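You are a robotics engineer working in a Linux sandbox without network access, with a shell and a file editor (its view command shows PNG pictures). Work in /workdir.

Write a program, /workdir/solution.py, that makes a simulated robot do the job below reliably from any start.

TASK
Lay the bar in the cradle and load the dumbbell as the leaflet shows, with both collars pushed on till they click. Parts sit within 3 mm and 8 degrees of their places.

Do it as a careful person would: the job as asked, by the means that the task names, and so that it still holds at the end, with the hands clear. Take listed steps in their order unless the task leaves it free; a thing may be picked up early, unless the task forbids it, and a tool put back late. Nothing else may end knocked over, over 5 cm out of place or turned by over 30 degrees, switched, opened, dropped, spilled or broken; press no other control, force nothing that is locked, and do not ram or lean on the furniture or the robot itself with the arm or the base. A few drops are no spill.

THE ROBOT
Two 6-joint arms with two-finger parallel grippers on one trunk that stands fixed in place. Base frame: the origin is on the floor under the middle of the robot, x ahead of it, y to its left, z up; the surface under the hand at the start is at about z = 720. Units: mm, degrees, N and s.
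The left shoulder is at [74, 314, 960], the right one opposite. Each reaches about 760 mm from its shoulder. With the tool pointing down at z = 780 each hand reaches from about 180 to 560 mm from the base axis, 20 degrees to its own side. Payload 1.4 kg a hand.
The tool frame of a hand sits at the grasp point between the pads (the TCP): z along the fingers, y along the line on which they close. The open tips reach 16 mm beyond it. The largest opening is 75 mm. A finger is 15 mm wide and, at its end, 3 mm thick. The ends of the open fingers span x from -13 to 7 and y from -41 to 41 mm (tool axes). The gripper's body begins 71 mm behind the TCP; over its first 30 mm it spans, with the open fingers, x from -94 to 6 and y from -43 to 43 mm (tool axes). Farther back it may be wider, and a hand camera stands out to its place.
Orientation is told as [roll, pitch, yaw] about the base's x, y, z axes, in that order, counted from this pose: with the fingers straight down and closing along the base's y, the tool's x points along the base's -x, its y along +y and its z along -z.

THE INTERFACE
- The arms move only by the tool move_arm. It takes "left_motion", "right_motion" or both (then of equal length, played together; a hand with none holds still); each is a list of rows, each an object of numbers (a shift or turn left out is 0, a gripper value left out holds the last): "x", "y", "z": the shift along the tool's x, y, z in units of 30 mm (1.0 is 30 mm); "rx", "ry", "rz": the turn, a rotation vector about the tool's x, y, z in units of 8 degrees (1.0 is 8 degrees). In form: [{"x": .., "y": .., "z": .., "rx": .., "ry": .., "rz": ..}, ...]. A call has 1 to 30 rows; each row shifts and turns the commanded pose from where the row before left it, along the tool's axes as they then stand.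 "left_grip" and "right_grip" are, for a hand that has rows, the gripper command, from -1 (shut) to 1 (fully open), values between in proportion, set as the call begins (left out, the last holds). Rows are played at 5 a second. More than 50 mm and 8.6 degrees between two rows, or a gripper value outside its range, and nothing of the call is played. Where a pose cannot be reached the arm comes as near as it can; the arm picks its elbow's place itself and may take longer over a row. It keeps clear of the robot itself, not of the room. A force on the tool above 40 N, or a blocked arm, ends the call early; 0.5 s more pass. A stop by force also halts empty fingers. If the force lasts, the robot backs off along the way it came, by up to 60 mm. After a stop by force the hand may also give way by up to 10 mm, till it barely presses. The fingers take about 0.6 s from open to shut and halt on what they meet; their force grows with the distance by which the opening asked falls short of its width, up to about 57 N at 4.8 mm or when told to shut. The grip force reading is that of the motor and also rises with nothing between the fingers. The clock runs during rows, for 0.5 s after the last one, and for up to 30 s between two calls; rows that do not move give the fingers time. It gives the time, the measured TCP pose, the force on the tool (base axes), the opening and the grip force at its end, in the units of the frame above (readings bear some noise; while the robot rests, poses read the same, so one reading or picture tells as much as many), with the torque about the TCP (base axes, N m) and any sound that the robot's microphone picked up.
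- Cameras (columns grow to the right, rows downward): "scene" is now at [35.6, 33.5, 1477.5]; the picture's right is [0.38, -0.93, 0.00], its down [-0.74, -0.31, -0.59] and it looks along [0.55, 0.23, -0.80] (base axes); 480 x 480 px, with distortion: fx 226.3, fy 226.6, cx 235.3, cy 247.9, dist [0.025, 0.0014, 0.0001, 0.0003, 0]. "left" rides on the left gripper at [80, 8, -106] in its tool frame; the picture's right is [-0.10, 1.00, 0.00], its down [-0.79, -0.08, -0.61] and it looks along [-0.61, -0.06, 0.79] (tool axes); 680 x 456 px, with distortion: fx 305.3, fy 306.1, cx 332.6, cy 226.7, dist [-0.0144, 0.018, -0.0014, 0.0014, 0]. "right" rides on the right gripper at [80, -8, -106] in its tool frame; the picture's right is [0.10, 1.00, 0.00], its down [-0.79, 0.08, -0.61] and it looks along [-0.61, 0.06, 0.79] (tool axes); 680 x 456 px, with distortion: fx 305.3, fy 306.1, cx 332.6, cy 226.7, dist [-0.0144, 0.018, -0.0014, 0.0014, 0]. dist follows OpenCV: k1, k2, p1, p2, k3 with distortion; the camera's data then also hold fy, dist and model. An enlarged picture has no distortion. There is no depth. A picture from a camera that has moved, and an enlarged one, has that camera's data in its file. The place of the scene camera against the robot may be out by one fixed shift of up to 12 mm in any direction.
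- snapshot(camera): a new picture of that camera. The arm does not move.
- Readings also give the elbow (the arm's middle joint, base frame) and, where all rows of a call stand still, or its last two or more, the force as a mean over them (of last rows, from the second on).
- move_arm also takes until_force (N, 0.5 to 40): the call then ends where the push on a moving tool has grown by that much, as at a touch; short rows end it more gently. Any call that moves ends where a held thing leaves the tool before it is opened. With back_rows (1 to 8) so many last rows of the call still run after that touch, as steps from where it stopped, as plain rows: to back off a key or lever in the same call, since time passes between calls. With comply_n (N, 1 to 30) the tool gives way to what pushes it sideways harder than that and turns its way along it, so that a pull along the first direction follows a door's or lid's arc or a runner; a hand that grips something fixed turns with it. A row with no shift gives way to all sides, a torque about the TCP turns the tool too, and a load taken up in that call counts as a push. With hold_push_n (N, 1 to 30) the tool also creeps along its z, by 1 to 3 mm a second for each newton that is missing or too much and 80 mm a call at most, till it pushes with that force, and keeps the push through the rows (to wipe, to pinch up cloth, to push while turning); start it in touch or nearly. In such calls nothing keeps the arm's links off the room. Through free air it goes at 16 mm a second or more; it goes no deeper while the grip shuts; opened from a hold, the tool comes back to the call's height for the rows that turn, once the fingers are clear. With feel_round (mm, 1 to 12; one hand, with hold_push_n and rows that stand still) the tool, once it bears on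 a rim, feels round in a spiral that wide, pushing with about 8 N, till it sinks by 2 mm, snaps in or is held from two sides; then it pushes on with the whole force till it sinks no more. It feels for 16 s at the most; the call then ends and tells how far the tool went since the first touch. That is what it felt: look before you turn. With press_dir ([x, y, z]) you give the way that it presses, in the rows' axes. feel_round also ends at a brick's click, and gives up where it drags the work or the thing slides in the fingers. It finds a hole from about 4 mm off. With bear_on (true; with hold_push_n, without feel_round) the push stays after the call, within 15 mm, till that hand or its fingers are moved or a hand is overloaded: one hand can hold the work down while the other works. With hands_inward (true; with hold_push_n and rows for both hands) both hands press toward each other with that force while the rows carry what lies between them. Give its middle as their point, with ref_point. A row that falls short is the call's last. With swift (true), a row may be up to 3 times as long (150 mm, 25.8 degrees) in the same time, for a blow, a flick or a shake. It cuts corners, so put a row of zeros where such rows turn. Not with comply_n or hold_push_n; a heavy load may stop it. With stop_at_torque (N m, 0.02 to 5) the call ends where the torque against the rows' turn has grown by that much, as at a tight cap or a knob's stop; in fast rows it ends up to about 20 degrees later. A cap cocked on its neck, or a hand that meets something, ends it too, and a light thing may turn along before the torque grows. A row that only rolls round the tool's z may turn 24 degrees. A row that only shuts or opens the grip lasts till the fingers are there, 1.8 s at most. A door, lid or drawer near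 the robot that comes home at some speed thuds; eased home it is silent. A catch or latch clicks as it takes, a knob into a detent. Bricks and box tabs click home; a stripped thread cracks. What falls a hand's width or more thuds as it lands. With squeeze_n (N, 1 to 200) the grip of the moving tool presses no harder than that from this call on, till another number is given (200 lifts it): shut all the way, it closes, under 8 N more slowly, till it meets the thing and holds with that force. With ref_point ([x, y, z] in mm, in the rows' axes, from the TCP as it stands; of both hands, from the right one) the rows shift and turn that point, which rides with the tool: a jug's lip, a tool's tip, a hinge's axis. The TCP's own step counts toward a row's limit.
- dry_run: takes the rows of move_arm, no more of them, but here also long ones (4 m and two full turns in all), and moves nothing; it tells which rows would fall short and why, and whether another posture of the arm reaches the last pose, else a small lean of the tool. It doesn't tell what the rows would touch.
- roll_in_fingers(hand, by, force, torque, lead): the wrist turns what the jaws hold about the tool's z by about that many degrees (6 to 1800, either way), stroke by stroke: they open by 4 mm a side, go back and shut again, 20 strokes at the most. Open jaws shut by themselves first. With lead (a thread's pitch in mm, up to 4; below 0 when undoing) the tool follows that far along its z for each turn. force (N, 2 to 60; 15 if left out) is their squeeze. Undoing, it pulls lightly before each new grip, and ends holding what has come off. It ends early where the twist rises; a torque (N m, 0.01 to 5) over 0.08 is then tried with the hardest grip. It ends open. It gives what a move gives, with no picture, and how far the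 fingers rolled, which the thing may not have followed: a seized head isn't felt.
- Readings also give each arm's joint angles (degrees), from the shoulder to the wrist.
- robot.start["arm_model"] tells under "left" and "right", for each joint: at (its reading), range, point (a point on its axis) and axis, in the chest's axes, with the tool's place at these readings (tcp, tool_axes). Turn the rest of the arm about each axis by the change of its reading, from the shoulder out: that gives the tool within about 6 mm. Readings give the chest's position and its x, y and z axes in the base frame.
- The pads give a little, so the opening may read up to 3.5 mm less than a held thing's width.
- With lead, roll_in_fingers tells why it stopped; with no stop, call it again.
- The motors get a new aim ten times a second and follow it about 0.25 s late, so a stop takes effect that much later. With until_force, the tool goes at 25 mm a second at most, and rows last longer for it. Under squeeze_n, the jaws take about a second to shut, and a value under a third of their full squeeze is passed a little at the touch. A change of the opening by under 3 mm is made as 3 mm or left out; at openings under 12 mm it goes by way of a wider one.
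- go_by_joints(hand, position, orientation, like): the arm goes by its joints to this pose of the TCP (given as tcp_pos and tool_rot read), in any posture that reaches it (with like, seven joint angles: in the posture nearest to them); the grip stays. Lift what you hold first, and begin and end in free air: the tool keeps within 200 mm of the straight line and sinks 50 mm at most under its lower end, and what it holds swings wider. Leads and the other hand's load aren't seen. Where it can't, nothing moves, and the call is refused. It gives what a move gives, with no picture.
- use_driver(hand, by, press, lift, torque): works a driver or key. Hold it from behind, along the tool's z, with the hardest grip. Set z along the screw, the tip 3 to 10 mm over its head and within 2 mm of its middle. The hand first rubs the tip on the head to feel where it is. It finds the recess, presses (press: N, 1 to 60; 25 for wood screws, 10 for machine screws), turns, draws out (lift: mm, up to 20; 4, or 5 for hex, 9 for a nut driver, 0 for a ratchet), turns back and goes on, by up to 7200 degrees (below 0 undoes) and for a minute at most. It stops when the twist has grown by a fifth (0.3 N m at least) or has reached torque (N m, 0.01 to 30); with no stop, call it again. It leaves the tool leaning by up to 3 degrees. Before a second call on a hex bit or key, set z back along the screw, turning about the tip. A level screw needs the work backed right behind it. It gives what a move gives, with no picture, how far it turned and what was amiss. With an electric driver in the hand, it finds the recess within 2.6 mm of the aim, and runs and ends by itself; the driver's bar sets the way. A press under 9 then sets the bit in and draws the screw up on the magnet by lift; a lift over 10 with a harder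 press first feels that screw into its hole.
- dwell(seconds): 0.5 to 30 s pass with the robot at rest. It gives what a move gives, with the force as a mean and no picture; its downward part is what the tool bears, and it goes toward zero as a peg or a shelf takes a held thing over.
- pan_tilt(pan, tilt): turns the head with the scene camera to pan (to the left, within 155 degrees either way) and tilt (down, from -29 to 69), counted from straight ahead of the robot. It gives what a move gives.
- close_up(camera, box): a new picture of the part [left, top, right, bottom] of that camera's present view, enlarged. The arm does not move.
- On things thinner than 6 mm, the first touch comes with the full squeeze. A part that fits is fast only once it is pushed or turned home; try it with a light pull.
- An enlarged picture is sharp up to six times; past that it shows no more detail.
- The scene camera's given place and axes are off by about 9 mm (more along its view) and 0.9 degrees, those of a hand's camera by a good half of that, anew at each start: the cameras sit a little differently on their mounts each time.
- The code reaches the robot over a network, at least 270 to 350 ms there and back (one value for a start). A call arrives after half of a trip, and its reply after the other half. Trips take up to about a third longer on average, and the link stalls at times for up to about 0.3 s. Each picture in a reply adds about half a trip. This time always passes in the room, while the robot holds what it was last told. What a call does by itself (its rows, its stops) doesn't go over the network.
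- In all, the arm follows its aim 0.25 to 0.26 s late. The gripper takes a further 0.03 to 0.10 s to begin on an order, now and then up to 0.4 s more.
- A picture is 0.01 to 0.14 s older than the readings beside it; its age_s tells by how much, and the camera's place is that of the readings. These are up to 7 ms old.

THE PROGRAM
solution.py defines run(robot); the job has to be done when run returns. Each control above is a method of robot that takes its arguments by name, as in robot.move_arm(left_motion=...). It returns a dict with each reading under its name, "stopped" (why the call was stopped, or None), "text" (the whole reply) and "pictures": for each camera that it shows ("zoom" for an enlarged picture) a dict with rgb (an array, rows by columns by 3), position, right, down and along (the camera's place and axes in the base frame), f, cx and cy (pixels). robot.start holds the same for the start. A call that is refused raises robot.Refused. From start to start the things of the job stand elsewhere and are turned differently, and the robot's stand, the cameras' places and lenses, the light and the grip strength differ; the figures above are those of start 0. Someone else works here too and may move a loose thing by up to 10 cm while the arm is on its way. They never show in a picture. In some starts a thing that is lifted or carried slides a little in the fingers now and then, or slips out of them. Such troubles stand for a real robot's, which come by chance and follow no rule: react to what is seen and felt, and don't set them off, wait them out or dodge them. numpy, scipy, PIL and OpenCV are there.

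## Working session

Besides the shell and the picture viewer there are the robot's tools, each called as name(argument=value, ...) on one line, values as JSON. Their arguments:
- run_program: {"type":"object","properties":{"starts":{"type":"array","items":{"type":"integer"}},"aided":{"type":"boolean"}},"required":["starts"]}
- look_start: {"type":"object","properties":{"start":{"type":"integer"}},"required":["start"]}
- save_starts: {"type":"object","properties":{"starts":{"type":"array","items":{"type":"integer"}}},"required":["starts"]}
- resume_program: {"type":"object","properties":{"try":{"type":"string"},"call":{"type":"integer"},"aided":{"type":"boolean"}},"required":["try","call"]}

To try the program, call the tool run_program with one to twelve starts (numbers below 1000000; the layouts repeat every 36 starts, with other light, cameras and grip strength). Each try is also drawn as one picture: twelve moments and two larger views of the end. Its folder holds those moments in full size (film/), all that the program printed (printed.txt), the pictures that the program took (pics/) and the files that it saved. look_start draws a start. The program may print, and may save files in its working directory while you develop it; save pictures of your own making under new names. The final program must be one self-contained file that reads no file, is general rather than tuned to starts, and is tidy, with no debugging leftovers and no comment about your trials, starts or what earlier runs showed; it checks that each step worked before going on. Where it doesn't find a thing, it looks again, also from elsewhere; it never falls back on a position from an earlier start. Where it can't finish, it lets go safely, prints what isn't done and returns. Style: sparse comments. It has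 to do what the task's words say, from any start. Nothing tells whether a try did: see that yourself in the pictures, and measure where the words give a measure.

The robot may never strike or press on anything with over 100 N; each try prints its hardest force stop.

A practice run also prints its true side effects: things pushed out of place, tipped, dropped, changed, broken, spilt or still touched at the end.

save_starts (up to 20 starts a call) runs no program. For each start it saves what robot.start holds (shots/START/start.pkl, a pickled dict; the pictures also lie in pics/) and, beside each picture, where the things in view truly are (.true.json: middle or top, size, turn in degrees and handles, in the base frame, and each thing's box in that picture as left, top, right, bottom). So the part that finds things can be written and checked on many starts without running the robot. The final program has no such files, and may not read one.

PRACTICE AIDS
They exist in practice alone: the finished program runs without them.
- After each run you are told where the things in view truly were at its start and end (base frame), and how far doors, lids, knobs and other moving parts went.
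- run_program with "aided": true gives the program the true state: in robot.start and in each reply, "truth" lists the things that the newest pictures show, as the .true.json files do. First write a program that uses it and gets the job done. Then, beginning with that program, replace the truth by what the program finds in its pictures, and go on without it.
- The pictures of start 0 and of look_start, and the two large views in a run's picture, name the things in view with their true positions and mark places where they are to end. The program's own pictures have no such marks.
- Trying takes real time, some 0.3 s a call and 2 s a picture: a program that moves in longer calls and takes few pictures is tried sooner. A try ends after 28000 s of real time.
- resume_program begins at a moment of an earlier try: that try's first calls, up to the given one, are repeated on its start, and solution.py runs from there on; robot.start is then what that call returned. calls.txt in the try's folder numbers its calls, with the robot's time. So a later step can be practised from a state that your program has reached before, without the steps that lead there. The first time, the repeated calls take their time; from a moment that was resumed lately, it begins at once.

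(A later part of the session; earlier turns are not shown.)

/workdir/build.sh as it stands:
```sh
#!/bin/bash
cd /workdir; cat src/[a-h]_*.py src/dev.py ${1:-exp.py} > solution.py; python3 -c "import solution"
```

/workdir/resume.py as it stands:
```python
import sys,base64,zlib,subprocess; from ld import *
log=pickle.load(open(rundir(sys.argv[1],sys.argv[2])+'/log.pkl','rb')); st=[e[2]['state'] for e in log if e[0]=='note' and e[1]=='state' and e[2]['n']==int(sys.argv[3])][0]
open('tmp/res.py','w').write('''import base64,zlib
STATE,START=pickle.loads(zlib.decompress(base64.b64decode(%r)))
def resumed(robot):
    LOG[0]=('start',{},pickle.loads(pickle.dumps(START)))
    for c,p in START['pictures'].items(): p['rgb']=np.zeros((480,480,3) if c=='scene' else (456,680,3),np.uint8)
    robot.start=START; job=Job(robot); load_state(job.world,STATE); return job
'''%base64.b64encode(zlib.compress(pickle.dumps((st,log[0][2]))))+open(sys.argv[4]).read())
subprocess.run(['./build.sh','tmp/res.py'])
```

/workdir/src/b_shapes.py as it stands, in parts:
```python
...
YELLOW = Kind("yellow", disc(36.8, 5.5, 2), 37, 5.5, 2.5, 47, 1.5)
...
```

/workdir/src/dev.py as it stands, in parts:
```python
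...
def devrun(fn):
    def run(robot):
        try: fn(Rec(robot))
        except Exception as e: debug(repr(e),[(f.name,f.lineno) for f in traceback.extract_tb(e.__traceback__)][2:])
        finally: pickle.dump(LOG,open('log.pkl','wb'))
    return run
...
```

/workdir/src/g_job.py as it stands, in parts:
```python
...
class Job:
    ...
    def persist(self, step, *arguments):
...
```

```bash
cd /workdir && cat src/e_world.py src/f_plan.py
```

```text
# ---------------------------------------------------------------- the things on the table

class Thing:
    def __init__(self, filt, name, kind):
        self.filter, self.name, self.kind = filt, name, kind
        self.block = filt.add(np.eye(4), spread(1, 1))
        self.known = self.in_slot = self.home = False
        self.holder = self.hold = self.end = None
        self.refuted = []
        self.slot = Thing(filt, "slot", kind.slot) if kind.slot_height else None

    @property
    def T(self):
        return self.holder.T @ self.block.value if self.holder else self.block.value

    @property
    def centre(self):
        return self.T[:3, 3]

    @property
    def axis(self):
        return self.T[:3, 1]

    def rates(self):
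        H = self.filter.rows((self.block, adjoint(self.T)))
        return H + self.holder.rates() if self.holder else H

    def put(self, T, cov, rates):
        """Believe the thing to be at T, within cov of a body whose errors have the given rates."""
        self.filter.reset(self.block, T, adjoint(inv(T)) @ rates, cov)
        self.holder, self.known = None, True

    def mark_slot(self):
        if self.known and self.in_slot:
            self.slot.put(self.T, spread(1, 1), self.rates())

    def pass_to(self, holder, cov):
        T = self.T
        H = adjoint(inv(T)) @ (self.rates() - (holder.rates() if holder else 0))
        self.filter.reset(self.block, inv(holder.T) @ T if holder else T, H, cov)
        self.holder = holder

    def loosen(self, mm, degrees):
        self.filter.loosen(self.block, spread(mm, degrees))

    def slack(self, play):
        """Covariance of a slide along the sleeve, between the fingers or over the table, or else of any move."""
        if self.end:
            return spread([0, play, 0], 0)
        cov = spread(play, play)
        if self.holder or self.in_slot:
            normal = self.block.value[1 if self.holder else 2, :3]
            cov[:3, :3] -= play ** 2 * np.outer(normal, normal)
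            cov[3:, 3:] = np.radians(play) ** 2 * np.outer(normal, normal)
        cov[4] = cov[:, 4] = 0
        return cov


def ways_to_lie(kind, fallen):
    """Height, rotation and covariance of the poses in which a thing may be found."""
    if kind is BAR:
        return [(25, about(EZ, a), spread([5, 7, 5], [3, 0.1, 3])) for a in range(0, 180, 4)]
    if kind is LEAFLET:
        return [(0, about(EZ, a), spread([6, 6, 3], [1, 1, 3])) for a in range(-42, 43, 3)]
    if not kind.radius:
        return [(0, about(EZ, a), spread([4, 4, 0.1], [0.05, 0.05, 3])) for a in range(-90, 90, 6)]
    if not fallen:
        turn = 15 if kind is COLLAR else 5
        return [(kind.slot_height, about(EZ, a), spread([5, 5, 0.5], [1, 0.1, turn])) for a in range(-90, 90, 10)]
    ways = [(kind.half + 2, about(EX, 90), spread([5, 3, 5], [6, 0.1, 6]))]
    for tilt in (0, 30, 60):
        height = kind.radius * np.cos(np.radians(tilt)) + kind.half * np.sin(np.radians(tilt)) + 5
        ways += [(height, about(EZ, a) @ about(EX, tilt), spread(7, [12, 0.1, 12]))
                 for a in range(0, 360 if tilt else 180, 10 + tilt // 3)]
    return ways


class World:
    """What is known of the things and the cameras."""

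    def __init__(self, robot):
        self.robot, self.filter = robot, Filter()
        self.arms = {side: Arm(robot, side, self.filter) for side in ("left", "right")}
        self.head = self.filter.add(np.eye(4), spread([8, 8, 13], 0.8))
        self.whole = {camera: View(camera, p) for camera, p in robot.start["pictures"].items()}
        self.table = {}
        self.cradle, self.bar = self.new("cradle", CRADLE), self.new("bar", BAR)
        self.parts = {kind: [self.new(name, kind) for _ in range(2)]
                      for name, kind in (("blue plate", BLUE), ("yellow plate", YELLOW), ("collar", COLLAR))}
        self.leaflet, self.bar_rest = self.new("leaflet", LEAFLET), self.new("bar rest", BAR_REST)
        self.marks = [self.cradle, *sum(self.parts.values(), []), self.bar, self.bar_rest]
        self.others = [self.leaflet, *(t.slot for t in self.marks if t.slot)]

    def new(self, name, kind):
        return Thing(self.filter, name, kind)

    @property
    def things(self):
        return [t for t in self.marks + self.others if t.known]

    def frame(self):
        """The pose of the bar in its seat."""
        return self.cradle.T @ pose(SEAT_HEIGHT * EZ) if self.bar.end is None else self.bar.T

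    def offset(self, thing):
        return apply(inv(self.frame()), thing.centre)

    def eye(self, view):
        arm = self.arms.get(view.camera)
        return arm.camera if arm else view.told @ self.head.value

    def eye_rates(self, view):
        arm = self.arms.get(view.camera)
        H = self.filter.rows((arm.mount if arm else self.head, adjoint(self.eye(view))))
        return H + arm.rates() if arm else H

    def take(self, camera, points=None):
        """A new picture, enlarged round the given points if there are any."""
        if points is None:
            view = self.whole[camera] = View(camera, self.robot.snapshot(camera=camera)["pictures"][camera])
        else:
            whole = self.whole[camera]
            uv = whole.project(apply(inv(self.eye(whole)), points)).clip(0, whole.size)
            size = whole.size * np.clip((np.ptp(uv, axis=0) / whole.size).max() + 0.05, 1 / 6, 1)
            corner = ((uv.min(0) + uv.max(0) - size) / 2).clip(0, whole.size - size)
            reply = self.robot.close_up(camera=camera, box=np.r_[corner, corner + size].round().astype(int).tolist())
            view = View(camera, reply["pictures"]["zoom"])
        return self.adopt(view)

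    def adopt(self, view):
        """Bring the arm's state up to the picture and find the table's colour in it."""
        if view.camera in self.arms:
            self.arms[view.camera].sync(view)
        grid = box(np.arange(260, 680, 9), np.arange(-260, 480, 9), [TABLE])
        eye = self.eye(view)
        grid = grid[view.shows(apply(inv(eye), grid))]
        grid = grid[~self.hidden(eye[:3, 3], grid, self.screens())]
        view.table = self.table.get(view.camera, np.array([-0.32, 0.07, 4.9]))
        if len(grid) > 40:
            colours = sample(view.rgb, view.project(apply(inv(eye), grid))[None])[0]
            colours = chroma(colours[colours.max(1) < 250])
            for tolerance in (0.1 if view.camera in self.table else 0.22, 0.1):
                near = (abs(colours - view.table) < [tolerance, 0.07, 1.0]).all(1)
                if near.sum() > 30:
                    view.table = self.table[view.camera] = np.median(colours[near], axis=0)
        return view

    def screens(self, but=None):
        """What may hide a thing's outline: bodies before it, and those of its colour behind it."""
        found = [(hand_shape(round(arm.opening)), inv(arm.T), 0.5 if but and but.holder is arm else 2.5, 1.0)
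                 for arm in self.arms.values()]
        return found + [(t.kind.shape, inv(t.T), 0.8, 3.0 if but and t.kind is but.kind else 1.0)
                        for t in self.things if not but or t not in (but, but.slot)]

    @staticmethod
    def hidden(eye, points, screens):
        hidden = np.zeros(len(points), bool)
        for shape, into, grow, far in screens:
            hidden |= shape.hides(apply(into, eye), apply(into, points), grow, far)
        return hidden

    def outliner(self, view, thing):
        """Gives the visible outline of a thing for its pose in the camera's frame."""
        eye, screens = self.eye(view), self.screens(thing)
        floor = TABLE + (thing.kind.slot_height * 0.55 if thing.in_slot else -50)

        def outline(M):
            points, normals = thing.kind.shape.outline(inv(M)[:3, 3], thing.kind in (BAR, CRADLE) and thing.known)
            X = apply(M, points)
            keep = view.shows(X) & (apply(eye, X)[:, 2] > floor)
            keep[keep] = ~self.hidden(eye[:3, 3], apply(eye, X[keep]), screens)
            return points[keep], normals[keep]
        return outline

    def register(self, view):
        """Line a picture up with all things at once, where the camera's place among them is vague."""
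        def in_room(thing):
            outline, T = self.outliner(view, thing), thing.T

            def placed(M):
                points, normals = outline(M @ T)
                return apply(T, points), normals @ T[:3, :3].T
            return placed

        things = [t for t in self.marks if t.known and not t.holder]
        outlines, M = [(t.kind.colour, in_room(t)) for t in things], inv(self.eye(view))
        H = np.mean([t.rates() for t in things], axis=0) - self.eye_rates(view)
        H[3:] = -self.eye_rates(view)[3:]
        H[:3] -= np.mean([np.cross(t.centre, t.rates()[3:].T).T for t in things], axis=0)
        prior = H @ self.filter.cov @ H.T
        moved = rough_fit(view, M, prior, outlines)
        if moved is not None:
            info = np.linalg.inv(prior)
            for _, outline in outlines:
                _, normals, rates = image_outline(view, M @ twist(moved), outline)
                J = np.einsum("ni,nij->nj", normals, rates)
                J /= np.linalg.norm(J[:, :3], axis=1, keepdims=True)
                info += J.T @ J / max(len(J), 150) / 3 ** 2
            self.filter.update(H, prior, moved, np.linalg.inv(info))

    def fit(self, view, colour, T, rates, size, outline, slack=0.0):
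        """Fit one body to a picture; None if it is not in view."""
        M = inv(self.eye(view)) @ T
        H = adjoint(inv(T)) @ (rates - self.eye_rates(view))
        depth = np.r_[inv(M)[:3, 3] * 0.12 / size, 0, 0, 0]
        prior = H @ self.filter.cov @ H.T + spread(0.15, 20 / size) + np.outer(depth, depth) + slack
        fit = fit_outline(view, colour, M, prior, outline)
        if fit:
            fit.support *= fit.twist @ np.linalg.solve(prior, fit.twist) < 50
            fit.accept = lambda: self.filter.update(H, prior, fit.twist, fit.cov)
        return fit

    def observe(self, view, thing, play=0.0):
        """Whether a thing is seen at its place, or moved by about play mm from it; None if it is not in view."""
        kind = thing.kind
        body = view, kind.colour, thing.T, thing.rates(), kind.shape.radius, self.outliner(view, thing)
        least, slack = 0.5 if kind is CRADLE else 0.65, thing.slack(play)
        fit, moved = self.fit(*body), play and self.fit(*body, slack)
        thing.merit = fit and fit.support
        if moved and moved.support >= least and (not fit or moved.score > 1.06 * fit.score + 0.3):
            fit = moved
            self.filter.loosen(thing.block, slack)
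            thing.merit = 1 + fit.support
        if fit and fit.support >= least:
            fit.accept()
            thing.mark_slot()
        return fit and bool(fit.support >= least)

    def observe_fingers(self, view):
        arm = self.arms[view.camera]

        def outline(M):
            points, normals = finger_shape(arm.opening).outline(inv(M)[:3, 3])
            keep = (points[:, 2] > -40) & view.shows(apply(M, points))
            return points[keep], normals[keep]
        fit = self.fit(view, "finger", arm.T, arm.rates(), 80, outline)
        if fit and fit.support > 0.65:
            fit.accept()

    def look(self, camera, thing=None, play=0.0):
        """Take a picture and fit all that it shows. Tells whether the given thing was seen."""
        view = self.take(camera)
        if self.cradle.known and self.observe(view, self.cradle) is False:
            self.filter.loosen(self.arms[camera].drift, 6 * DRIFT)
            if not self.observe(view, self.cradle):
                self.filter.loosen(self.arms[camera].drift, -6 * DRIFT)
        order = sorted((t for t in self.marks[1:] if t.known), key=lambda t: t is not thing)
        return {t: self.observe(view, t, play * (t is thing)) for t in order}.get(thing)

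    def plausible(self, view, thing, centres):
        """Low for places where another thing accounts for the colour, or where a closer look found nothing."""
        rivals = [(t.kind.shape, inv(t.T), 25 * (t.kind.colour == "wood"), 3.0)
                  for t in self.things if t.kind.colour in (thing.kind.colour, "paper")]
        odd = self.hidden(self.eye(view)[:3, 3], centres, rivals)
        for spot in thing.refuted if view.camera == "scene" else ():
            odd |= np.linalg.norm(centres - spot, axis=1) < 40
        return np.where(odd, 0.35, 1.0)

    def candidates(self, view, thing, area, fallen):
        """Poses in an area (x and y limits) of the table that suit a thing's colour, with their covariance."""
        kind, eye = thing.kind, self.eye(view)
        into, middle = inv(eye), kind.shape.points.mean(0)
        found = []
        for cell in box(*(np.arange(low + 42, high + 42, 84) for low, high in area), [TABLE]):
            for height, R, cov in ways_to_lie(kind, fallen):
                T, shifts = pose(cell + height * EZ, R), box(*[np.arange(-42, 42, 4)] * 2, [0])
                X = apply(into, apply(T, middle) + shifts)
                scale = view.f / max(X[:, 2].mean(), 100)
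                shifts = shifts[(sample(view.map(kind.colour, int(8 * scale) * 2), view.project(X)[None])[0] > 0.2)
                                & view.shows(X)]
                if not len(shifts):
                    continue
                points, normals = kind.shape.outline(apply(inv(T), eye[:3, 3]))
                skip = len(points) // 80 + 1
                merit = view.stands_out(kind.colour, apply(into, apply(T, points[::skip]) + shifts[:, None]),
                                        normals[::skip] @ (into @ T)[:3, :3].T)
                merit *= self.plausible(view, thing, apply(T, middle) + shifts)
                found.append((merit.max(), shifted(T, shifts[merit.argmax()]), cov))
        return [(T, cov) for merit, T, cov in sorted(found, key=first)[-10:] if merit > 0.1]

    def search(self, view, thing, area, fallen=False):
        """Seek a thing anywhere in an area; a part is sought in a slot and, on request, as fallen."""
        kind, eye = thing.kind, self.eye(view)
        thing.known, thing.holder, best = False, None, (0.0,)
        for lies in (False, True) if fallen and kind.slot_height else (False,):
            thing.in_slot = bool(kind.slot_height) and not lies
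            outline = self.outliner(view, thing)
            for T, cov in self.candidates(view, thing, area, lies):
                fit = fit_outline(view, kind.colour, inv(eye) @ T, cov + spread(2, 0.3), outline)
                if fit:
                    M = inv(eye) @ T @ twist(fit.twist)
                    points, normals = outline(M)
                    share = len(points) / len(kind.shape.outline(inv(M)[:3, 3])[0])
                    if share > 0.3:
                        merit = view.stands_out(kind.colour, apply(M, points)[None], normals @ M[:3, :3].T)[0]
                        TRACE.append((thing.name, lies, merit, fit.support, share, (eye @ M)[:3, 3], (eye @ M)[:3, 1]))  # dev
                        merit *= fit.support * min(1, share + 0.4) * (0.9 if lies else 1)
                        merit *= self.plausible(view, thing, apply(eye @ M, kind.shape.points.mean(0)[None]))[0]
                        best = max(best, (merit, eye @ M, cov, thing.in_slot), key=first)
        thing.merit = best[0]
        if best[0] < {"paper": 0.08, "wood": 0.13, "steel": 0.15}.get(kind.colour, 0.25):
            return False
        _, T, cov, thing.in_slot = best
        if thing.in_slot or not kind.radius:
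            ray = T[:3, 3] - eye[:3, 3]
            T = upright(shifted(T, ray * (TABLE + kind.slot_height - T[2, 3]) / ray[2]), kind.slot_height)
        # An error of the camera moves the find along the table.
        ray = T[:3, 3] - eye[:3, 3]
        flat = np.zeros((6, 6))
        flat[:3, :3], flat[5, 5] = np.eye(3) - np.outer(ray, EZ) / ray[2], 1
        at = pose(T[:3, 3])
        thing.put(T, cov, adjoint(at) @ flat @ adjoint(inv(at)) @ self.eye_rates(view))
        thing.mark_slot()
        return True


# ---------------------------------------------------------------- planning

DETOUR = 200


class Hold:
    """How a round thing lies in the hand: its centre and its axis in the tool frame."""

    def __init__(self, at, along, width=0.0, cost=0.0):
        self.at, self.along, self.width, self.cost = np.array(at, float), unit(along), width, cost

    def turn(self, axis, roll):
        """The tool's rotation for the thing's axis, rolled about it from fingers down."""
        def frame(along, down):
            side = unit(np.cross(along, down if abs(along @ down) < 0.999 else EX))
            return np.c_[along, side, np.cross(along, side)]
        return about(axis, roll) @ frame(axis, -EZ) @ frame(self.along, EZ).T

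    def hand(self, centre, axis, like):
        """The tool pose for the thing's centre and axis whose rotation is nearest to a given one."""
        along = like @ self.along
        normal = np.cross(along, axis) * np.sign(along @ axis)
        R = rot(unit(normal) * np.arcsin(min(norm(normal), 1))) @ like
        return pose(centre - R @ self.at, R)


def holds(kind):
    if kind is BAR:
        alongs = [(pitch, about(EY, pitch) @ EX) for pitch in (0, 15, -15, 30, -30, 40)]
        return [Hold([-3, 0, 4] + s * along, along, 2 * GRIP, abs(pitch) / 8 + abs(s) / 2)
                for pitch, along in alongs for s in range(-24, 25, 8)]
    if kind is COLLAR:
        return [Hold([-2, 0, 9], about(EY, -pitch) @ EX, 2 * kind.radius, cost)
                for pitch, cost in ((0, 0), (20, 1), (45, 6), (60, 10), (120, 10), (132, 5), (145, 1))]
    spots = [(-2, 40, 0), (12, 39, 2), (22, 35, 5)] if kind is BLUE else [(-2, 35, 0), (12, 33, 2), (25, 18, 5)]
    # A plate that lies flat is taken by its hole and its rim.
    web = kind.radius - 10
    return ([Hold([x, 0, z], EY, 2 * kind.half, cost) for x, z, cost in spots]
            + [Hold([-3, side * (10 + web / 2), TIP - 9 + kind.half], EZ, web, 60) for side in (1, -1)])


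def seat(kind):
    """How far from the bar's middle a part's centre belongs."""
    order = [BLUE, YELLOW, COLLAR]
    return SHOULDER + sum(2 * k.half for k in order[:order.index(kind)]) + kind.half


class Planner:
    """Reach and clearance of one arm among the things as they now lie."""

    def __init__(self, world, arm):
        self.world, self.arm, self.solve = world, arm, arm.solver()
        bodies = [(t, t.kind.shape, t.T) for t in world.things if t.holder is not arm]
        bodies += [(other, other.shape(), other.T) for other in world.arms.values() if other is not arm]
        self.bodies = [(body, shape, inv(T), apply(T, shape.few)) for body, shape, T in bodies]

    def strain(self, *poses, care=0.2):
        """A cost that grows near the joints' ends and with a stretched elbow, which makes the hand unsteady."""
        worst = 0.0
        for q in map(self.solve, poses):
            margin = self.arm.chain.margin(q)
            if margin < 3:
                return np.inf
            stretch = max(0.0, 85 - np.degrees(q[2]))
            worst = max(worst, max(0.0, 25 - margin) ** 2 / 25 + care * (stretch / 15) ** 2)
        return worst

    def clearance(self, T, opening, but=(), carried=None):
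        """The least distance of the hand, and of what it carries, from the table and the things."""
        shapes = [(self.arm.shape(opening), T)]
        if carried:
            shapes.append((carried.kind.shape, T @ carried.block.value))
        # Behind the fingers, the hand stays over the low clutter that is not modelled.
        hand = shapes[0][0].few
        least = apply(T, hand[hand[:, 2] < -60])[:, 2].min() - TABLE - 30
        for shape, at in shapes:
            points = apply(at, shape.few)
            least = min(least, points[:, 2].min() - TABLE + 3)
            for body, solid, into, others in self.bodies:
                if body not in but:
                    near = apply(into, points)
                    near = near[np.linalg.norm(near, axis=1) < solid.radius + 45]
                    if len(near):
                        least = min(least, solid.distance(near).min(), shape.distance(apply(inv(at), others)).min())
        return least

    def posture(self, hold, places, signs=(1, -1), check=True):
        """The best cost and tool rotation with which a hold lines up with the bar at the given places."""
        frame = self.world.frame()
        axis, hand = frame[:3, 1], self.arm.shape(hold.width).few
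        options = []
        for sign in signs:
            for roll in range(-60, 61, 5):
                R = hold.turn(sign * axis, roll)
                poses = [hold.hand(centre, axis, R) for centre in apply(frame, places)]
                cost = self.strain(*poses, care=1) + ((-sign * roll - 25) / 20) ** 2
                if cost < np.inf and apply(poses[0], hand)[:, 2].min() > TABLE + 34:
                    options.append((cost, R, poses))
        best, mounted = (np.inf, None), [t for t in self.world.things if t.end is not None]
        for cost, R, poses in sorted(options, key=first):
            if cost >= best[0]:
                break
            room = min(self.clearance(T, hold.width + 8, mounted) for T in poses) if check else 8
            if room > 0:
                best = min(best, (cost + max(0.0, 8 - room) ** 2 / 8, R), key=first)
        return best

    def placement(self, kind, hold, end, check=True):
        """The best cost and tool rotation with which a thing so held can go to its place."""
        if kind in PLATES and hold.along[2]:
            return np.inf, None
        if kind is not BAR:
            places = [(0, end * y, 0) for y in (seat(kind) - 3, BAR_END + kind.half + 15)]
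            return self.posture(hold, places, (-end,) if kind is COLLAR else (1, -1), check)
        fingers = finger_shape(hold.width).points
        for roll in (0, 25, 50):
            seated = hold.hand(SEAT_HEIGHT * EZ, EY, hold.turn(EY, roll))
            if CRADLE.shape.distance(apply(seated, fingers)).min() < 3:
                return np.inf, None
        return self.posture(hold, [(0, 0, 0), (0, 0, 12), (0, 0, 30)], check=check)

    def grasp(self, thing, end=None):
        """The best cost, hold and tool rotation for gripping a thing and taking it to an end of the bar."""
        options, level = [], norm(thing.axis[:2])
        for hold in holds(thing.kind):
            placing = 0 if end is None else self.placement(thing.kind, hold, end, False)[0]
            for sign in (1, -1) if placing < np.inf else ():
                for roll in range(-75, 76, 5) if level > 0.7 and not thing.holder else range(-180, 180, 10):
                    T = hold.hand(thing.centre, thing.axis, hold.turn(sign * thing.axis, roll))
                    cost = self.strain(T, shifted(T, 45 * EZ), T @ pose(-50 * EZ))
                    cost += hold.cost + placing + (roll * level / (30 if thing.kind in PLATES else 15)) ** 2
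                    options.append((cost, hold, T))
        best = (np.inf, None, None)
        for cost, hold, T in sorted(options, key=first):
            if cost >= best[0]:
                break
            room = min(self.clearance(T @ pose(-back * EZ), hold.width + 10, [thing]) for back in (0, 25, 50))
            if room > -2:
                best = min(best, (cost + max(0.0, 9 - room) ** 2 / 3, hold, T[:3, :3]), key=first)
        return best

    def fetch(self, thing, end):
        """The cost of bringing a thing to an end of the bar, of passing it on, or of only going to look at it."""
        cost = self.grasp(thing, end)[0]
        if cost == np.inf and thing.kind in PLATES:
            cost = DETOUR + self.grasp(thing)[0]
        return min(cost, 2 * DETOUR + norm(thing.centre - self.arm.chain.point[0]) / 10)

    def offer(self, hold):
        """The tool pose that holds a plate out between the arms, with the hand on its own side."""
        side = self.arm.sign
        axis = unit((0, -side, -1) if hold.along[2] else (2, 0, 1))
        poses = [hold.hand(np.array([410, 0, TABLE + 195]), axis, hold.turn(sign * axis, roll))
                 for sign in (1, -1) for roll in range(0, 360, 10)]
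        return min(poses, key=lambda T: self.strain(T, T @ pose(-50 * EZ)) - side * T[1, 3] / 2)

    def route(self, goal):
        """Joint angles, one set a row, of a free way to a pose."""
        arm = self.arm
        ends = [(arm.T, arm.q), (goal, arm.joints_for(goal))]
        rooms = [self.clearance(T, arm.opening, carried=arm.held) for T, _ in ends]

        def raised(T, q, height):
            inward = unit((arm.chain.point[0] - T[:3, 3]) * [1, 1, 0])
            for back in (0, 15, 30, 60):
                over = self.solve(shifted(T, max(0, height - T[2, 3]) * EZ + back * inward))
                if arm.chain.margin(over) > 3:
                    return over
            return q

        best = (-np.inf, None)
        for height in range(int(min(T[2, 3] for T, _ in ends)), 1030, 25):
            stops = [arm.q, raised(*ends[0], height), raised(*ends[1], height), ends[1][1]]
            path = []
            for a, b in zip(stops, stops[1:]):
                n = int(max(gap(arm.chain.fk(a), arm.chain.fk(b))[0] / 22, abs(b - a).max() / 0.085) + 0.9)
                path += [a + (b - a) * (k + 1) / n for k in range(n)]
            spare = 0.0
            for T in map(arm.pose_at, path):
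                wanted = min(22, *(room - 3 + 0.2 * gap(T, E)[0] for room, (E, _) in zip(rooms, ends)))
                spare = min(spare, self.clearance(T, arm.opening, carried=arm.held) - wanted)
                if spare < best[0]:
                    break
            if spare > best[0] + 1:
                best = (spare, path or stops[-1:])
            if spare > -3:
                break
        if best[0] < -18:
            raise Trouble(f"there is no free way for the {arm.side} arm")
        return best[1]
```

```bash
cd /workdir && cat src/c_view.py src/dev.py; cat s.py o.sh show.py ld.py ed.py final.py
```

```text
# ---------------------------------------------------------------- pictures

PAINTS = ("blue", "yellow", "red")


def ramp(x, low, high):
    return np.clip((x - low) / (high - low), 0, 1)


def chroma(rgb):
    """Blue against red, green against both, and brightness, all as logarithms."""
    r, g, b = np.moveaxis(np.log(np.asarray(rgb, np.float32) + 6), -1, 0)
    return np.stack([b - r, g - (r + b) / 2, g], -1)


def likeness(colour, c, table, gloss):
    """How well colours suit a material, judged against the colour of the table. Pure white counts as gloss."""
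    u, v, w = np.moveaxis(c - table, -1, 0)
    glare = gloss * ramp(c[..., 2], 5.49, 5.53)
    if colour == "blue":
        return np.maximum(ramp(u, 0.5, 0.8), 0.6 * glare)
    if colour == "yellow":
        return np.maximum(ramp(v - 0.1 * u, 0.09, 0.2) * ramp(w, -1.6, -1.1) * ramp(-u, 0, 0.15), glare)
    if colour == "red":
        return ramp(-v - 0.3 * u, 0.17, 0.35) * ramp(-v, 0.05, 0.15) * ramp(0.3 * v - u, -0.25, -0.1)
    if colour == "wood":
        return ramp(-u - 2 * v, 0.08, 0.18) * ramp(v, -0.2, -0.1) * ramp(w, -1.0, -0.7) * ramp(u, -0.8, -0.6)
    if colour == "paper":
        return ramp(0.15 * u - v, 0.025, 0.055) * ramp(u, -0.03, 0.03) * ramp(-u, -0.4, -0.3) * ramp(w, -0.5, -0.3)
    grey = ramp(u, 0.1, 0.22) * ramp(-u, -0.8, -0.6)
    if colour == "dark":
        return grey * ramp(-w, -0.2, 0.1)
    if colour == "finger":
        return np.maximum(ramp(-w, 0.1, 0.8), 0.7 * grey)
    return grey * ramp(w, -0.6, -0.25)


def sample(image, uv):
    uv = np.asarray(uv, np.float32)
    return cv2.remap(image, uv[..., 0], uv[..., 1], cv2.INTER_LINEAR, borderMode=cv2.BORDER_REPLICATE)


class View:
    """A picture without distortion, and the camera's pose as the robot tells it."""

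    def __init__(self, camera, picture):
        self.camera = camera
        rgb, self.f = np.ascontiguousarray(picture["rgb"]), picture["f"]
        self.centre = np.array([picture["cx"], picture["cy"]]) - 0.5
        self.size = np.array(rgb.shape[1::-1])
        if picture.get("dist") is not None:
            ideal = np.array([[self.f, 0, self.centre[0]], [0, self.f, self.centre[1]], [0, 0, 1]])
            K = ideal.copy()
            K[1, 1] = picture.get("fy", self.f)
            maps = cv2.initUndistortRectifyMap(K, np.array(picture["dist"], float), None, ideal,
                                               rgb.shape[1::-1], cv2.CV_32FC1)
            rgb = cv2.remap(rgb, *maps, cv2.INTER_CUBIC, borderMode=cv2.BORDER_REPLICATE)
        self.rgb = cv2.GaussianBlur(rgb.astype(np.float32), (0, 0), 0.7)
        axes = np.array([picture[k] for k in ("right", "down", "along")], float).T
        self.told = pose(picture["position"], Rotation.from_matrix(axes).as_matrix())
        self.chroma = chroma(self.rgb)
        self.gloss = 0.8 * ramp((self.rgb[..., 1] > 240).mean(), 0.16, 0.06)
        self.light = min(1.0, self.rgb.mean() / 105)
        self.table = None
        self._maps = {}

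    def project(self, X):
        return X[..., :2] / np.maximum(X[..., 2:], 1) * self.f + self.centre

    def shows(self, X, border=5):
        uv = self.project(X)
        return (X[..., 2] > 25) & (uv > border).all(-1) & (uv < self.size - 1 - border).all(-1)

    def map(self, colour, blur=0):
        if (colour, blur) not in self._maps:
            self._maps[colour, blur] = (cv2.blur(self.map(colour), (2 * blur + 1,) * 2) if blur else
                                        np.float32(likeness(colour, self.chroma, self.table, self.gloss)))
        return self._maps[colour, blur]

    def contrast(self, colour, uv, normals, width):
        """For each candidate outline: how much more the inside has the colour than the outside."""
        image = self.map(colour, int(width * 0.7))
        return (sample(image, uv - width * normals) - sample(image, uv + width * normals)).mean(-1)

    def stands_out(self, colour, X, normals):
        """The contrast of outlines given in the camera's frame."""
        return self.contrast(colour, self.project(X), unit(normals[:, :2]), max(2.5, 3 * self.f / X[..., 2].mean()))

    def edges(self, colour, uv, normals, reach):
        """For every half pixel along each normal: where the likeliest edge nearby lies, and how clear it is."""
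        t = np.arange(-2 * reach - 7, 2 * reach + 8) / 2
        line = uv[:, None] + normals[:, None] * t[:, None]
        along = normals[:, None, ::-1] * [1, -1]
        rgb = sum(sample(self.rgb, line + k * along) for k in (-1, 0, 1)) / 3
        c = chroma(rgb)
        like = likeness(colour, c, self.table, self.gloss)
        sheen = 0.5 * ramp(c[..., 2] - self.table[2], 0.1, 0.3) * ramp(c[..., 0] - self.table[0], 0, 0.15)
        inside, outside = np.maximum(like, sheen * (colour in PAINTS))[:, 3:-11], like[:, 12:-2]
        suits = (inside + 0.2) * (1.15 - outside) + {"steel": 0.8, "finger": 0.3, "dark": 0.4}.get(colour, 0)
        slope = np.linalg.norm(rgb[:, 2:] - rgb[:, :-2], axis=-1)
        a, b, c, t = slope[:, 5:-7], slope[:, 6:-6], slope[:, 7:-5], t[7:-7]
        sharp = 1 - np.minimum(slope[:, 1:-11], slope[:, 11:-1]) / (b + 1e-6)
        clear = ((b >= a) & (b > c)) * ramp(b / self.light, 2.5, 14) * ramp(sharp, 0.35, 0.75) * np.minimum(suits, 1)
        place = t + 0.25 * np.clip((a - c) / np.minimum(a - 2 * b + c, -1e-6), -1, 1)
        best = (clear[:, None] / (1 + ((t - t[:, None]) / 2) ** 2)).argmax(2)
        return np.take_along_axis(place, best, 1), np.take_along_axis(clear, best, 1)


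# ---------------------------------------------------------------- estimation

def twist(d):
    return pose(d[:3], rot(d[3:]))


def adjoint(T):
    R = T[:3, :3]
    return np.block([[R, np.cross(T[:3, 3], R.T).T], [np.zeros((3, 3)), R]])


def spread(mm, degrees):
    """Covariance of a twist."""
    return np.diag(np.r_[np.broadcast_to(mm, 3), np.radians(np.broadcast_to(degrees, 3))] ** 2)


class Filter:
    """One Kalman filter over all poses and calibration terms, in blocks of six."""

    def __init__(self):
        self.blocks = []
        self.cov = np.zeros((0, 0))

    def add(self, value, cov):
        block = types.SimpleNamespace(value=value, at=slice(len(self.cov), len(self.cov) + 6))
        self.blocks.append(block)
        self.cov = np.pad(self.cov, (0, 6))
        self.loosen(block, cov)
        return block

    def loosen(self, block, cov):
        self.cov[block.at, block.at] += cov

    def rows(self, *parts):
        H = np.zeros((6, len(self.cov)))
        for block, matrix in parts:
            H[:, block.at] += matrix
        return H

    def reset(self, block, value, H, cov):
        """Give a block a new value, whose error is H times the state's plus noise."""
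        F = np.eye(len(self.cov))
        F[block.at] = H
        self.cov = F @ self.cov @ F.T
        block.value = value
        self.loosen(block, cov)

    def update(self, H, prior, moved, posterior):
        """Take in that H times the state, of covariance prior, was found to have moved."""
        gain = self.cov @ H.T @ np.linalg.inv(prior)
        self.cov -= gain @ (prior - posterior) @ gain.T
        self.cov = (self.cov + self.cov.T) / 2
        step = gain @ moved
        for block in self.blocks:
            d = step[block.at]
            if block.value.ndim == 1:
                block.value = block.value + d
                continue
            block.value, carry = block.value @ twist(d), adjoint(inv(twist(d)))
            self.cov[block.at] = carry @ self.cov[block.at]
            self.cov[:, block.at] = self.cov[:, block.at] @ carry.T


def image_outline(view, M, outline, most=None):
    """Pixels of a body's outline, their normals, and their change with a twist of the body."""
    points, normals = (a[::len(a) // most + 1] if most else a for a in outline(M))
    X, R = apply(M, points), M[:3, :3]
    rates = (R[None, :2] - (X[:, :2] / X[:, 2:])[..., None] * R[2]) * (view.f / X[:, 2])[:, None, None]
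    rates = np.concatenate([rates, np.cross(points[:, None], rates)], -1)
    return view.project(X), unit((normals @ R.T)[:, :2]), rates


def rough_fit(view, M, prior, outlines):
    """The twist from the pose M (camera frame) that best lays coloured outlines on the picture."""
    rng = np.random.default_rng(0)
    stiffness = np.linalg.inv(prior)
    d, cov = np.zeros(6), prior * 1.5
    for _ in range(10):
        parts = [(colour, *image_outline(view, M @ twist(d), outline, 120)) for colour, outline in outlines]
        parts = [part for part in parts if len(part[1]) >= 15]
        if not parts:
            return None
        tries = rng.normal(size=(700, 6)) @ np.linalg.cholesky(cov).T
        merit, widest = -0.004 * (((d + tries) @ stiffness) * (d + tries)).sum(1), 0
        for colour, uv, normals, rates in parts:
            J = np.einsum("ni,nij->nj", normals, rates)
            width = np.sqrt(((J @ cov) * J).sum(1).mean())
            widest = max(widest, width)
            moved = uv + (rates @ tries.T).transpose(2, 0, 1)
            merit += view.contrast(colour, moved, normals, np.clip(width / 2, 2.5, 10)) / len(parts) ** 0.5
        if widest < 2:
            break
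        best = tries[np.argsort(-merit)[:20]]
        d, cov = d + best[:6].mean(0), np.cov(best.T) + 0.08 * cov
    return d


def edge_fit(view, colour, M, prior, outline, d, reach, starts):
    """Improve the twist d on the picture's edges, from a number of starts around it."""
    uv, normals, rates = image_outline(view, M @ twist(d), outline, 400)
    if len(uv) < 15:
        return None
    place, clear = view.edges(colour, uv, normals, reach)
    # Points on one stretch of outline err together, so they share one vote.
    alike = (normals @ normals.T - 1) / 0.35 ** 2 - ((uv - uv[:, None]) ** 2).sum(2) / (2 * 40 ** 2)
    vote = 1 / (4 + np.exp(alike).sum(1))
    # The last unknown is a common shift of all edges, as blur and glare make it.
    J = np.c_[np.einsum("ni,nij->nj", normals, rates), np.ones(len(uv))]
    base = np.pad(np.linalg.inv(prior), (0, 1))
    base[6, 6] = 0.35 ** -2
    scatter = np.linalg.cholesky(np.linalg.inv(base / 4 + J.T @ J / len(J) * (4 / reach) ** 2))
    steps = np.random.default_rng(0).normal(size=(starts, 7)) @ scatter.T * np.linspace(0, 1.2, starts)[:, None]
    d, i, squares = np.r_[d, 0], np.arange(len(J)), (J[:, :, None] * J[:, None]).reshape(-1, 49)

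    def nearest():
        at = steps @ J.T
        j = np.rint(2 * (at + reach)).astype(int).clip(0, 4 * reach)
        return place[i, j], clear[i, j], place[i, j] - at
    for scale in (3, 2, 1.5, 1.2, 1.2):
        offset, good, miss = nearest()
        weight = vote * good / (1 + (miss / scale) ** 2) ** 2 / 0.22 ** 2
        info = base + (weight @ squares).reshape(-1, 7, 7)
        steps = np.linalg.solve(info, ((weight * offset) @ J - base @ d)[..., None])[..., 0]
    _, good, miss = nearest()
    scores = (vote * good * np.exp(-0.5 * miss ** 2)).sum(1) - 0.08 * (((d + steps) @ base) * (d + steps)).sum(1)
    k = scores.argmax()
    found = (abs(miss[k]) < 1.3) & (good[k] > 0.15)
    washed_out = sample(view.rgb, (uv + normals * (J @ steps[k])[:, None])[None])[0].min(1) > 235
    return types.SimpleNamespace(twist=(d + steps[k])[:6], cov=np.linalg.inv(info[k])[:6, :6], score=scores[k],
                                 support=vote @ found / (vote @ np.where(washed_out & ~found, 0.2, 1)))


def fit_outline(view, colour, M, prior, outline):
    """Fit a body's pose in the camera's frame to the edges in the picture.

    Gives the twist from M, its covariance, a score and the share of the outline that lies on edges,
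    or None if too little of the body is in view.
    """
    improve = functools.partial(edge_fit, view, colour, M, prior, outline)
    rough = rough_fit(view, M, prior, [(colour, outline)])
    fits = [improve(np.zeros(6), 10, 80), improve(np.zeros(6), 26, 200), rough is not None and improve(rough, 10, 80)]
    fit = max(filter(None, [improve(f.twist, 5, 30) for f in fits if f]), key=lambda f: f.score, default=None)
    return fit and improve(fit.twist, 3, 1)
import sys, pickle, time, traceback
np.set_printoptions(precision=2,suppress=True,linewidth=170)
LOG=[]; TRACE=[]
class Rec:
    def __init__(s, robot):
        s._r=robot; s.start=robot.start; s.Refused=robot.Refused; s.n=0; s.truth=robot.start.get('truth')
        LOG.append(('start',{},s._strip(robot.start)))
    def _strip(s,r):
        d={k:v for k,v in r.items() if k not in('pictures',)}
        d['pictures']={c:{k:v for k,v in p.items() if k!='rgb'} for c,p in r.get('pictures',{}).items()}
        return d
    def __getattr__(s,name):
        f=getattr(s._r,name)
        def g(**kw):
            r=f(**kw); s.n+=1
            if r.get('truth'): s.truth=r['truth']
            LOG.append((name,kw,s._strip(r)))
            return r
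        return g
def note(tag,**kw): LOG.append(('note',tag,kw))
def devrun(fn):
    def run(robot):
        try: fn(Rec(robot))
        except Exception as e: debug(repr(e),[(f.name,f.lineno) for f in traceback.extract_tb(e.__traceback__)][2:])
        finally: pickle.dump(LOG,open('log.pkl','wb'))
    return run
def _overlay(w,view):
    im=view.rgb.clip(0,255).astype(np.uint8)[...,::-1].copy(); eye=w.eye(view)
    for t in w.things:
        M=inv(eye)@t.T; p,_=w.outliner(view,t)(M)
        for u,v in view.project(apply(M,p))[::2]+0.5: im[int(v),int(u)]=(0,255,0)
    return im
def _hook():
    look=World.look; follow=Arm.follow; observe=World.observe; take=World.take
    def _take(w,camera,points=None):
        w._view=take(w,camera,points); return w._view
    def _look(w,camera,*a,**k):
        r=look(w,camera,*a,**k)
        cv2.imwrite('ov_%03d.jpg'%w.robot.n,_overlay(w,w._view),[1,92])
        note('look',n=w.robot.n,camera=camera,things=[(t.name,t.T.copy(),getattr(t,'merit',None)) for t in w.marks],truth=w.robot.truth,arm={s:a.T for s,a in w.arms.items()})
        return r
    def _follow(a,path,*x,**k):
        try: return follow(a,path,*x,**k)
        finally: note('follow',n=a.robot.n,side=a.side,want=path[-1],got=a.q.copy(),wantT=a.pose_at(path[-1]),gotT=a.T,way=a.way.copy(),lead=a.lead.copy(),rows=len(path),held=a.held and a.held.name)
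    World.look=_look; Arm.follow=_follow; World.take=_take
_hook()
_OUT=None
def debug(*a):
    global _OUT
    _OUT=_OUT or open('out.txt','w')
    _OUT.write('%d '%sum(e[0]!='note' for e in LOG[1:])+' '.join(str(x.round(1) if isinstance(x,np.ndarray) and abs(x).max()>1.01 else x) for x in a)+'\n'); _OUT.flush()
def dump_state(w):
    ts=w.marks+w.others
    return pickle.dumps(dict(values=[b.value for b in w.filter.blocks],cov=w.filter.cov.astype(np.float64),table=w.table,
      things=[dict({k:v for k,v in vars(t).items() if k not in('filter','kind','block','holder','hold','slot')},holder=t.holder and t.holder.side,hold=t.hold and vars(t.hold)) for t in ts],
      arms={s:dict({k:v for k,v in vars(a).items() if isinstance(v,(np.ndarray,float,int,bool))},held=a.held and ts.index(a.held)) for s,a in w.arms.items()}))
def load_state(w,st):
    st=pickle.loads(st); ts=w.marks+w.others
    for b,v in zip(w.filter.blocks,st['values']): b.value=v
    w.filter.cov=st['cov']; w.table=st['table']
    for t,d in zip(ts,st['things']):
        vars(t).update(d); t.holder=w.arms.get(d['holder']); t.hold=d['hold'] and Hold(**d['hold'])
    for s,d in st['arms'].items():
        vars(w.arms[s]).update(d); w.arms[s].held=d['held'] and ts[d['held']]
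def _hook2():
    take=World.take
    def _take(w,camera,points=None):
        note('state',n=w.robot.n+1,state=dump_state(w)); return take(w,camera,points)
    World.take=_take
_hook2()
import sys,glob,re,pickle
for d in sorted(glob.glob(f'/workdir/runs/{sys.argv[1]}_start*')):
    out=[]
    for l in open(d+'/out.txt'):
        w=l.split()
        if len(w)<2: continue
        if 'opening' in l: out.append(' '+w[1][:2])
        elif w[1] in('peck','try'): out.append('.')
        elif w[1]=='push': out.append('>')
        elif w[1]=='drag': out.append('d')
        elif w[1]=='press': out.append('P'+'!'*('snap' in l))
        elif 'lean' in l: out.append(w[1][0].upper()+w[3])
        elif w[1]=='last': out.append(' '+w[-1][2:4])
        elif w[1] in('bar','blue','yellow','collar','low','drawn') or w[1]=='plan' and int(w[-1])<40: pass
        else: out.append(' <'+re.sub(r'\s+',' ',l.strip())[:110]+'> ')
    log=[e for e in pickle.load(open(d+'/log.pkl','rb')) if e[0]!='note']
    print(d.split('_')[-1],''.join(out),[(n,e[2]['heard']) for n,e in enumerate(log) if e[2].get('heard') not in(None,'snap')])
#!/bin/bash
# o.sh RUN [START]
for d in /workdir/runs/$1_start${2:-*}; do echo "== $(basename $d)"; sed -e 's/  */ /g; s/\[ /[/g; s/ \]/]/g' $d/out.txt; done
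import sys; from ld import *; import solution as S
log,pics=load(sys.argv[1],sys.argv[2]); lo,hi=(int(sys.argv[3]),int(sys.argv[4])) if len(sys.argv)>3 else (0,9999)
what=sys.argv[5] if len(sys.argv)>5 else 'fl'
from t10 import truthworld
C=truthworld(int(sys.argv[2])%36).cradle.centre+[0,0,S.SEAT_HEIGHT]
n=0
for e in log[1:]:
    if e[0]!='note':
        n+=1; last=e
        if lo<=n<=hi:
            if e[2].get('stopped'): print(n,'STOP',e[2]['stopped'])
            x=[l for l in e[2].get('text','').split('\n') if any(w in l.lower() for w in ('sound','click','thud','heard'))]
            if x: print(n,x)
        continue
    k=e[2]
    if not lo<=n<=hi: continue
    if e[1]=='follow' and 'f' in what:
        print(n,k['side'][0],k['rows'],'to',k['wantT'][:3,3].round(),'err',(k['gotT']-k['wantT'])[:3,3].round(1),np.degrees(k['got']-k['want']).round(1),*(('F',np.round(last[2][k['side']+'_force']),last[2][k['side']+'_opening']) if 'F' in what else ()))
    if e[1]=='look' and 'l' in what:
        out=[]; Ci=S.inv(k['things'][0][1])
        for x in k['truth'] or []:
            c=np.array(x['centre'])-C
            m=[(S.apply(Ci,t[1][:3,3])-[0,0,S.SEAT_HEIGHT]-c,t) for t in k['things'] if t[0]!='bar rest' and t[0].split()[0] in x['name'] and 'rope' not in x['name'] and 'rest' not in x['name']]
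            if m:
                d,t=min(m,key=lambda a:S.norm(a[0]))
                if S.norm(t[1][:3,3]-k['arm'].get(k['camera'],np.eye(4))[:3,3])<(135 if t[0]=='bar' else 62): out.append(f"{t[0][:3]}{c.round(1)} e{d.round(1)}")
        print(n,'LOOK',' '.join(f"{t[0][:3]}{t[2]*100:.0f}" for t in k['things'][:-1] if t[2] is not None),'|',' '.join(out))
import pickle,glob,cv2,numpy as np,os,json
np.set_printoptions(precision=2,suppress=True,linewidth=170)
def rundir(n=None,s=None):
    ds=sorted(glob.glob('/workdir/runs/*'))
    if n is None: return ds[-1]
    return [d for d in ds if int(os.path.basename(d).split('_')[0])==int(n) and (s is None or d.endswith('start%d'%int(s)))][0]
class Pic(dict):
    def __missing__(s,k):
        if k=='rgb':
            return cv2.imread(s['file'])[...,::-1].copy()
        raise KeyError(k)
def load(n=None,s=None):
    d=rundir(n,s); log=pickle.load(open(d+'/log.pkl','rb'))
    files=sorted(glob.glob(d+'/pics/*.png'),key=lambda f:int(os.path.basename(f).split('_')[0]))
    pics=[]; last=log[0][2]
    last['pictures']={c:Pic(p,file=f'{d}/pics/000_{c}.png') for c,p in last['pictures'].items()}
    for i,e in enumerate(log[1:]):
        if e[0]=='note': continue
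        if 'clock' in e[2]: last=e[2]
        for c,p in list(e[2]['pictures'].items()):
            e[2]['pictures'][c]=Pic(p,camera=e[1].get('camera'),kind=c,box=e[1].get('box'),reading=last,truth=e[2].get('truth'),index=i+1)
            pics.append(e[2]['pictures'][c])
    for p,f in zip(pics[::-1],files[::-1]): p['file']=f
    return log,pics
class Fake:
    class Refused(Exception): pass
    def __init__(s,log): s.start=log[0][2]
def draw(S,w,view,things=None,scale=2,fingers=False):
    im=cv2.resize(view.rgb.clip(0,255).astype(np.uint8)[...,::-1],None,fx=scale,fy=scale,interpolation=cv2.INTER_CUBIC)
    eye=w.eye(view)
    for t in (things or w.things):
        if not t.known: continue
        M=S.inv(eye)@t.T
        p,_=w.outliner(view,t)(M)
        for u,v in (view.project(S.apply(M,p))+0.5)*scale: 
            if 0<=v<im.shape[0] and 0<=u<im.shape[1]: im[int(v),int(u)]=(0,255,0)
    if view.camera in w.arms:
        a=w.arms[view.camera]; M=S.inv(eye)@a.T
        p,_=S.finger_shape(a.opening).outline(S.inv(M)[:3,3])
        for u,v in (view.project(S.apply(M,p))+0.5)*scale: 
            if 0<=v<im.shape[0] and 0<=u<im.shape[1]: im[int(v),int(u)]=(255,0,255)
    return im
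def sub(f,a,b,cnt=1):
    s=open(f).read(); assert a in s,(f,a); open(f,'w').write(s.replace(a,b,cnt))
def between(f,a,b,new):
    s=open(f).read(); i=s.index(a); j=s.index(b,i) if b else len(s); open(f,'w').write(s[:i]+new+s[j:])
import glob,re
s=''.join(open(f).read() for f in sorted(glob.glob('/workdir/src/[a-h]_*.py')))
s=''.join(l for l in s.splitlines(True) if not (l.strip().startswith('debug(') or l.rstrip().endswith('# dev') or 'thing.merit' in l))
open('/workdir/solution.py','w').write(s)
import solution
print(len(s.splitlines()),'lines; longest',max(map(len,s.splitlines())))
```

```bash
cd /workdir && cat > exp1.py <<'E'
def main(robot):
    job=resumed(robot); job.calibrated={job.left}; arm=job.left; world=job.world
    for _ in range(2): job.persist(job.advance,YELLOW)
run=devrun(main)
E
python3 resume.py 033 84 93 exp1.py; ls runs | tail -5; ./o.sh 033 84 | head -40
```

```text
033_start87
033_start88
033_start90
033_start91
034_start84
== 033_start84
20 bar opening 27.2
22 left lean 30 0.1
29 peck 0 [0.5 -0.6 22.8] [0.6 2.1 4.8] [-0. 1. 0.]
35 bar [-0.03 -0.31 0.06]
43 blue plate opening 14.0
45 left lean 40 2.0
55 try [-0.1 -128.9 -0.6] [0.2 -115. -0.1]
56 push 0.5 [0.4 -72. 0.6]
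60 blue plate [0.2 -72.8 -0.7]
68 blue plate opening 14.0
70 left lean 25 0.0
78 try [-0.3 129. 1.8] [-0.7 113.7 0.4]
79 push 0.5 [-1.4 72.8 0.2]
83 blue plate [-0. 73.1 -0.7]
91 yellow plate opening 10.8
93 left lean 25 0.0
94 TROUBLE 'the left arm stopped in row 13 (left hand): the held thing left the tool; the commanded pose is now the measured one')
100 spot yellow plate False [0.3 -22.2 140.3] [0.27 0.96 -0.01] False
108 yellow plate opening 10.8
110 left lean 40 0.8
118 try [-0.9 -127. 0.1] [-0.4 -121.6 0.8]
120 try [-0.4 -121.6 0.8] [0.8 -107.9 -0.6]
121 push 0.5 [1.8 -93.6 1.7]
125 yellow plate [0.2 -94.5 -0.7]
130 press left 1.9 [0.4 -75.9 -0.5] -0.2 
141 located yellow plate [-205.5 -595.3 -21.5] [-0.6 0.8 0.] True
141 TROUBLE 'the left arm cannot reach [297. -416. 889.]')
142 TROUBLE 'the left arm cannot reach [297. -416. 889.]')
143 TROUBLE 'the left arm cannot reach [297. -416. 889.]')
144 TROUBLE 'the left arm cannot reach [297. -416. 889.]')
145 TROUBLE 'the left arm cannot reach [297. -416. 889.]')
146 TROUBLE 'the left arm cannot reach [297. -416. 889.]')
147 The job cannot be finished: the left arm cannot reach [297. -416. 889.].
150 last cradle 0.8384476632537826
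150 last blue plate 0.9968122736544345
150 last blue plate 0.9011716783577496
150 last yellow plate 0.9714208524071226
150 last bar 0.9230984133457363
150 Not done: a yellow plate is not seen in its place.
```

resume_program(try="033_start84", call=92, aided=true)

```text
start 84: the program ran to its end; ended at 756 s after 198 calls; force stops 0; side effects: none; picture: runs/035_start84/film.png
truly, at the start (base frame, mm): dumbbell bar middle [452.0, 124.0, 746.0], turned -7.0 degrees; blue weight plate middle [429.0, 381.0, 778.0], turned -36.0 degrees; yellow weight plate middle [506.0, -25.0, 767.0], turned 149.0 degrees; blue weight plate middle [394.0, 333.0, 778.0], turned -36.0 degrees; yellow weight plate middle [475.0, -77.0, 767.0], turned 149.0 degrees; red collar middle [466.0, 429.0, 752.0], turned -36.0 degrees; red collar middle [439.0, -125.0, 752.0], turned -31.0 degrees; bar rest middle [387.0, 138.0, 737.0], turned -89.0 degrees; white rope tray middle [424.0, -445.0, 745.0], turned -90.0 degrees; blue wound rope middle [385.0, -656.0, 736.0], turned -2.0 degrees; plate rest middle [472.0, -75.0, 732.0], turned -121.0 degrees; plate rest middle [433.0, 379.0, 735.0], turned -126.0 degrees; orange wound rope middle [501.0, -300.0, 736.0], turned -92.0 degrees
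truly, at the end (base frame, mm): dumbbell bar middle [569.0, 139.0, 788.0], turned -90.0 degrees; blue weight plate middle [569.0, 212.0, 787.0], turned 0.0 degrees; blue weight plate middle [569.0, 66.0, 787.0], turned 0.0 degrees; yellow weight plate middle [569.0, 54.0, 787.0], turned 0.0 degrees; red collar middle [467.0, 430.0, 752.0], turned -36.0 degrees; red collar middle [439.0, -125.0, 752.0], turned -31.0 degrees; white rope tray middle [424.0, -445.0, 745.0], turned -90.0 degrees; orange wound rope middle [501.0, -300.0, 736.0], turned -92.0 degrees; blue wound rope middle [385.0, -656.0, 736.0], turned -2.0 degrees; white rope tray middle [620.0, -445.0, 745.0], turned -90.0 degrees; plate rest middle [472.0, -75.0, 732.0], turned -121.0 degrees; plate rest middle [433.0, 380.0, 735.0], turned -126.0 degrees
```

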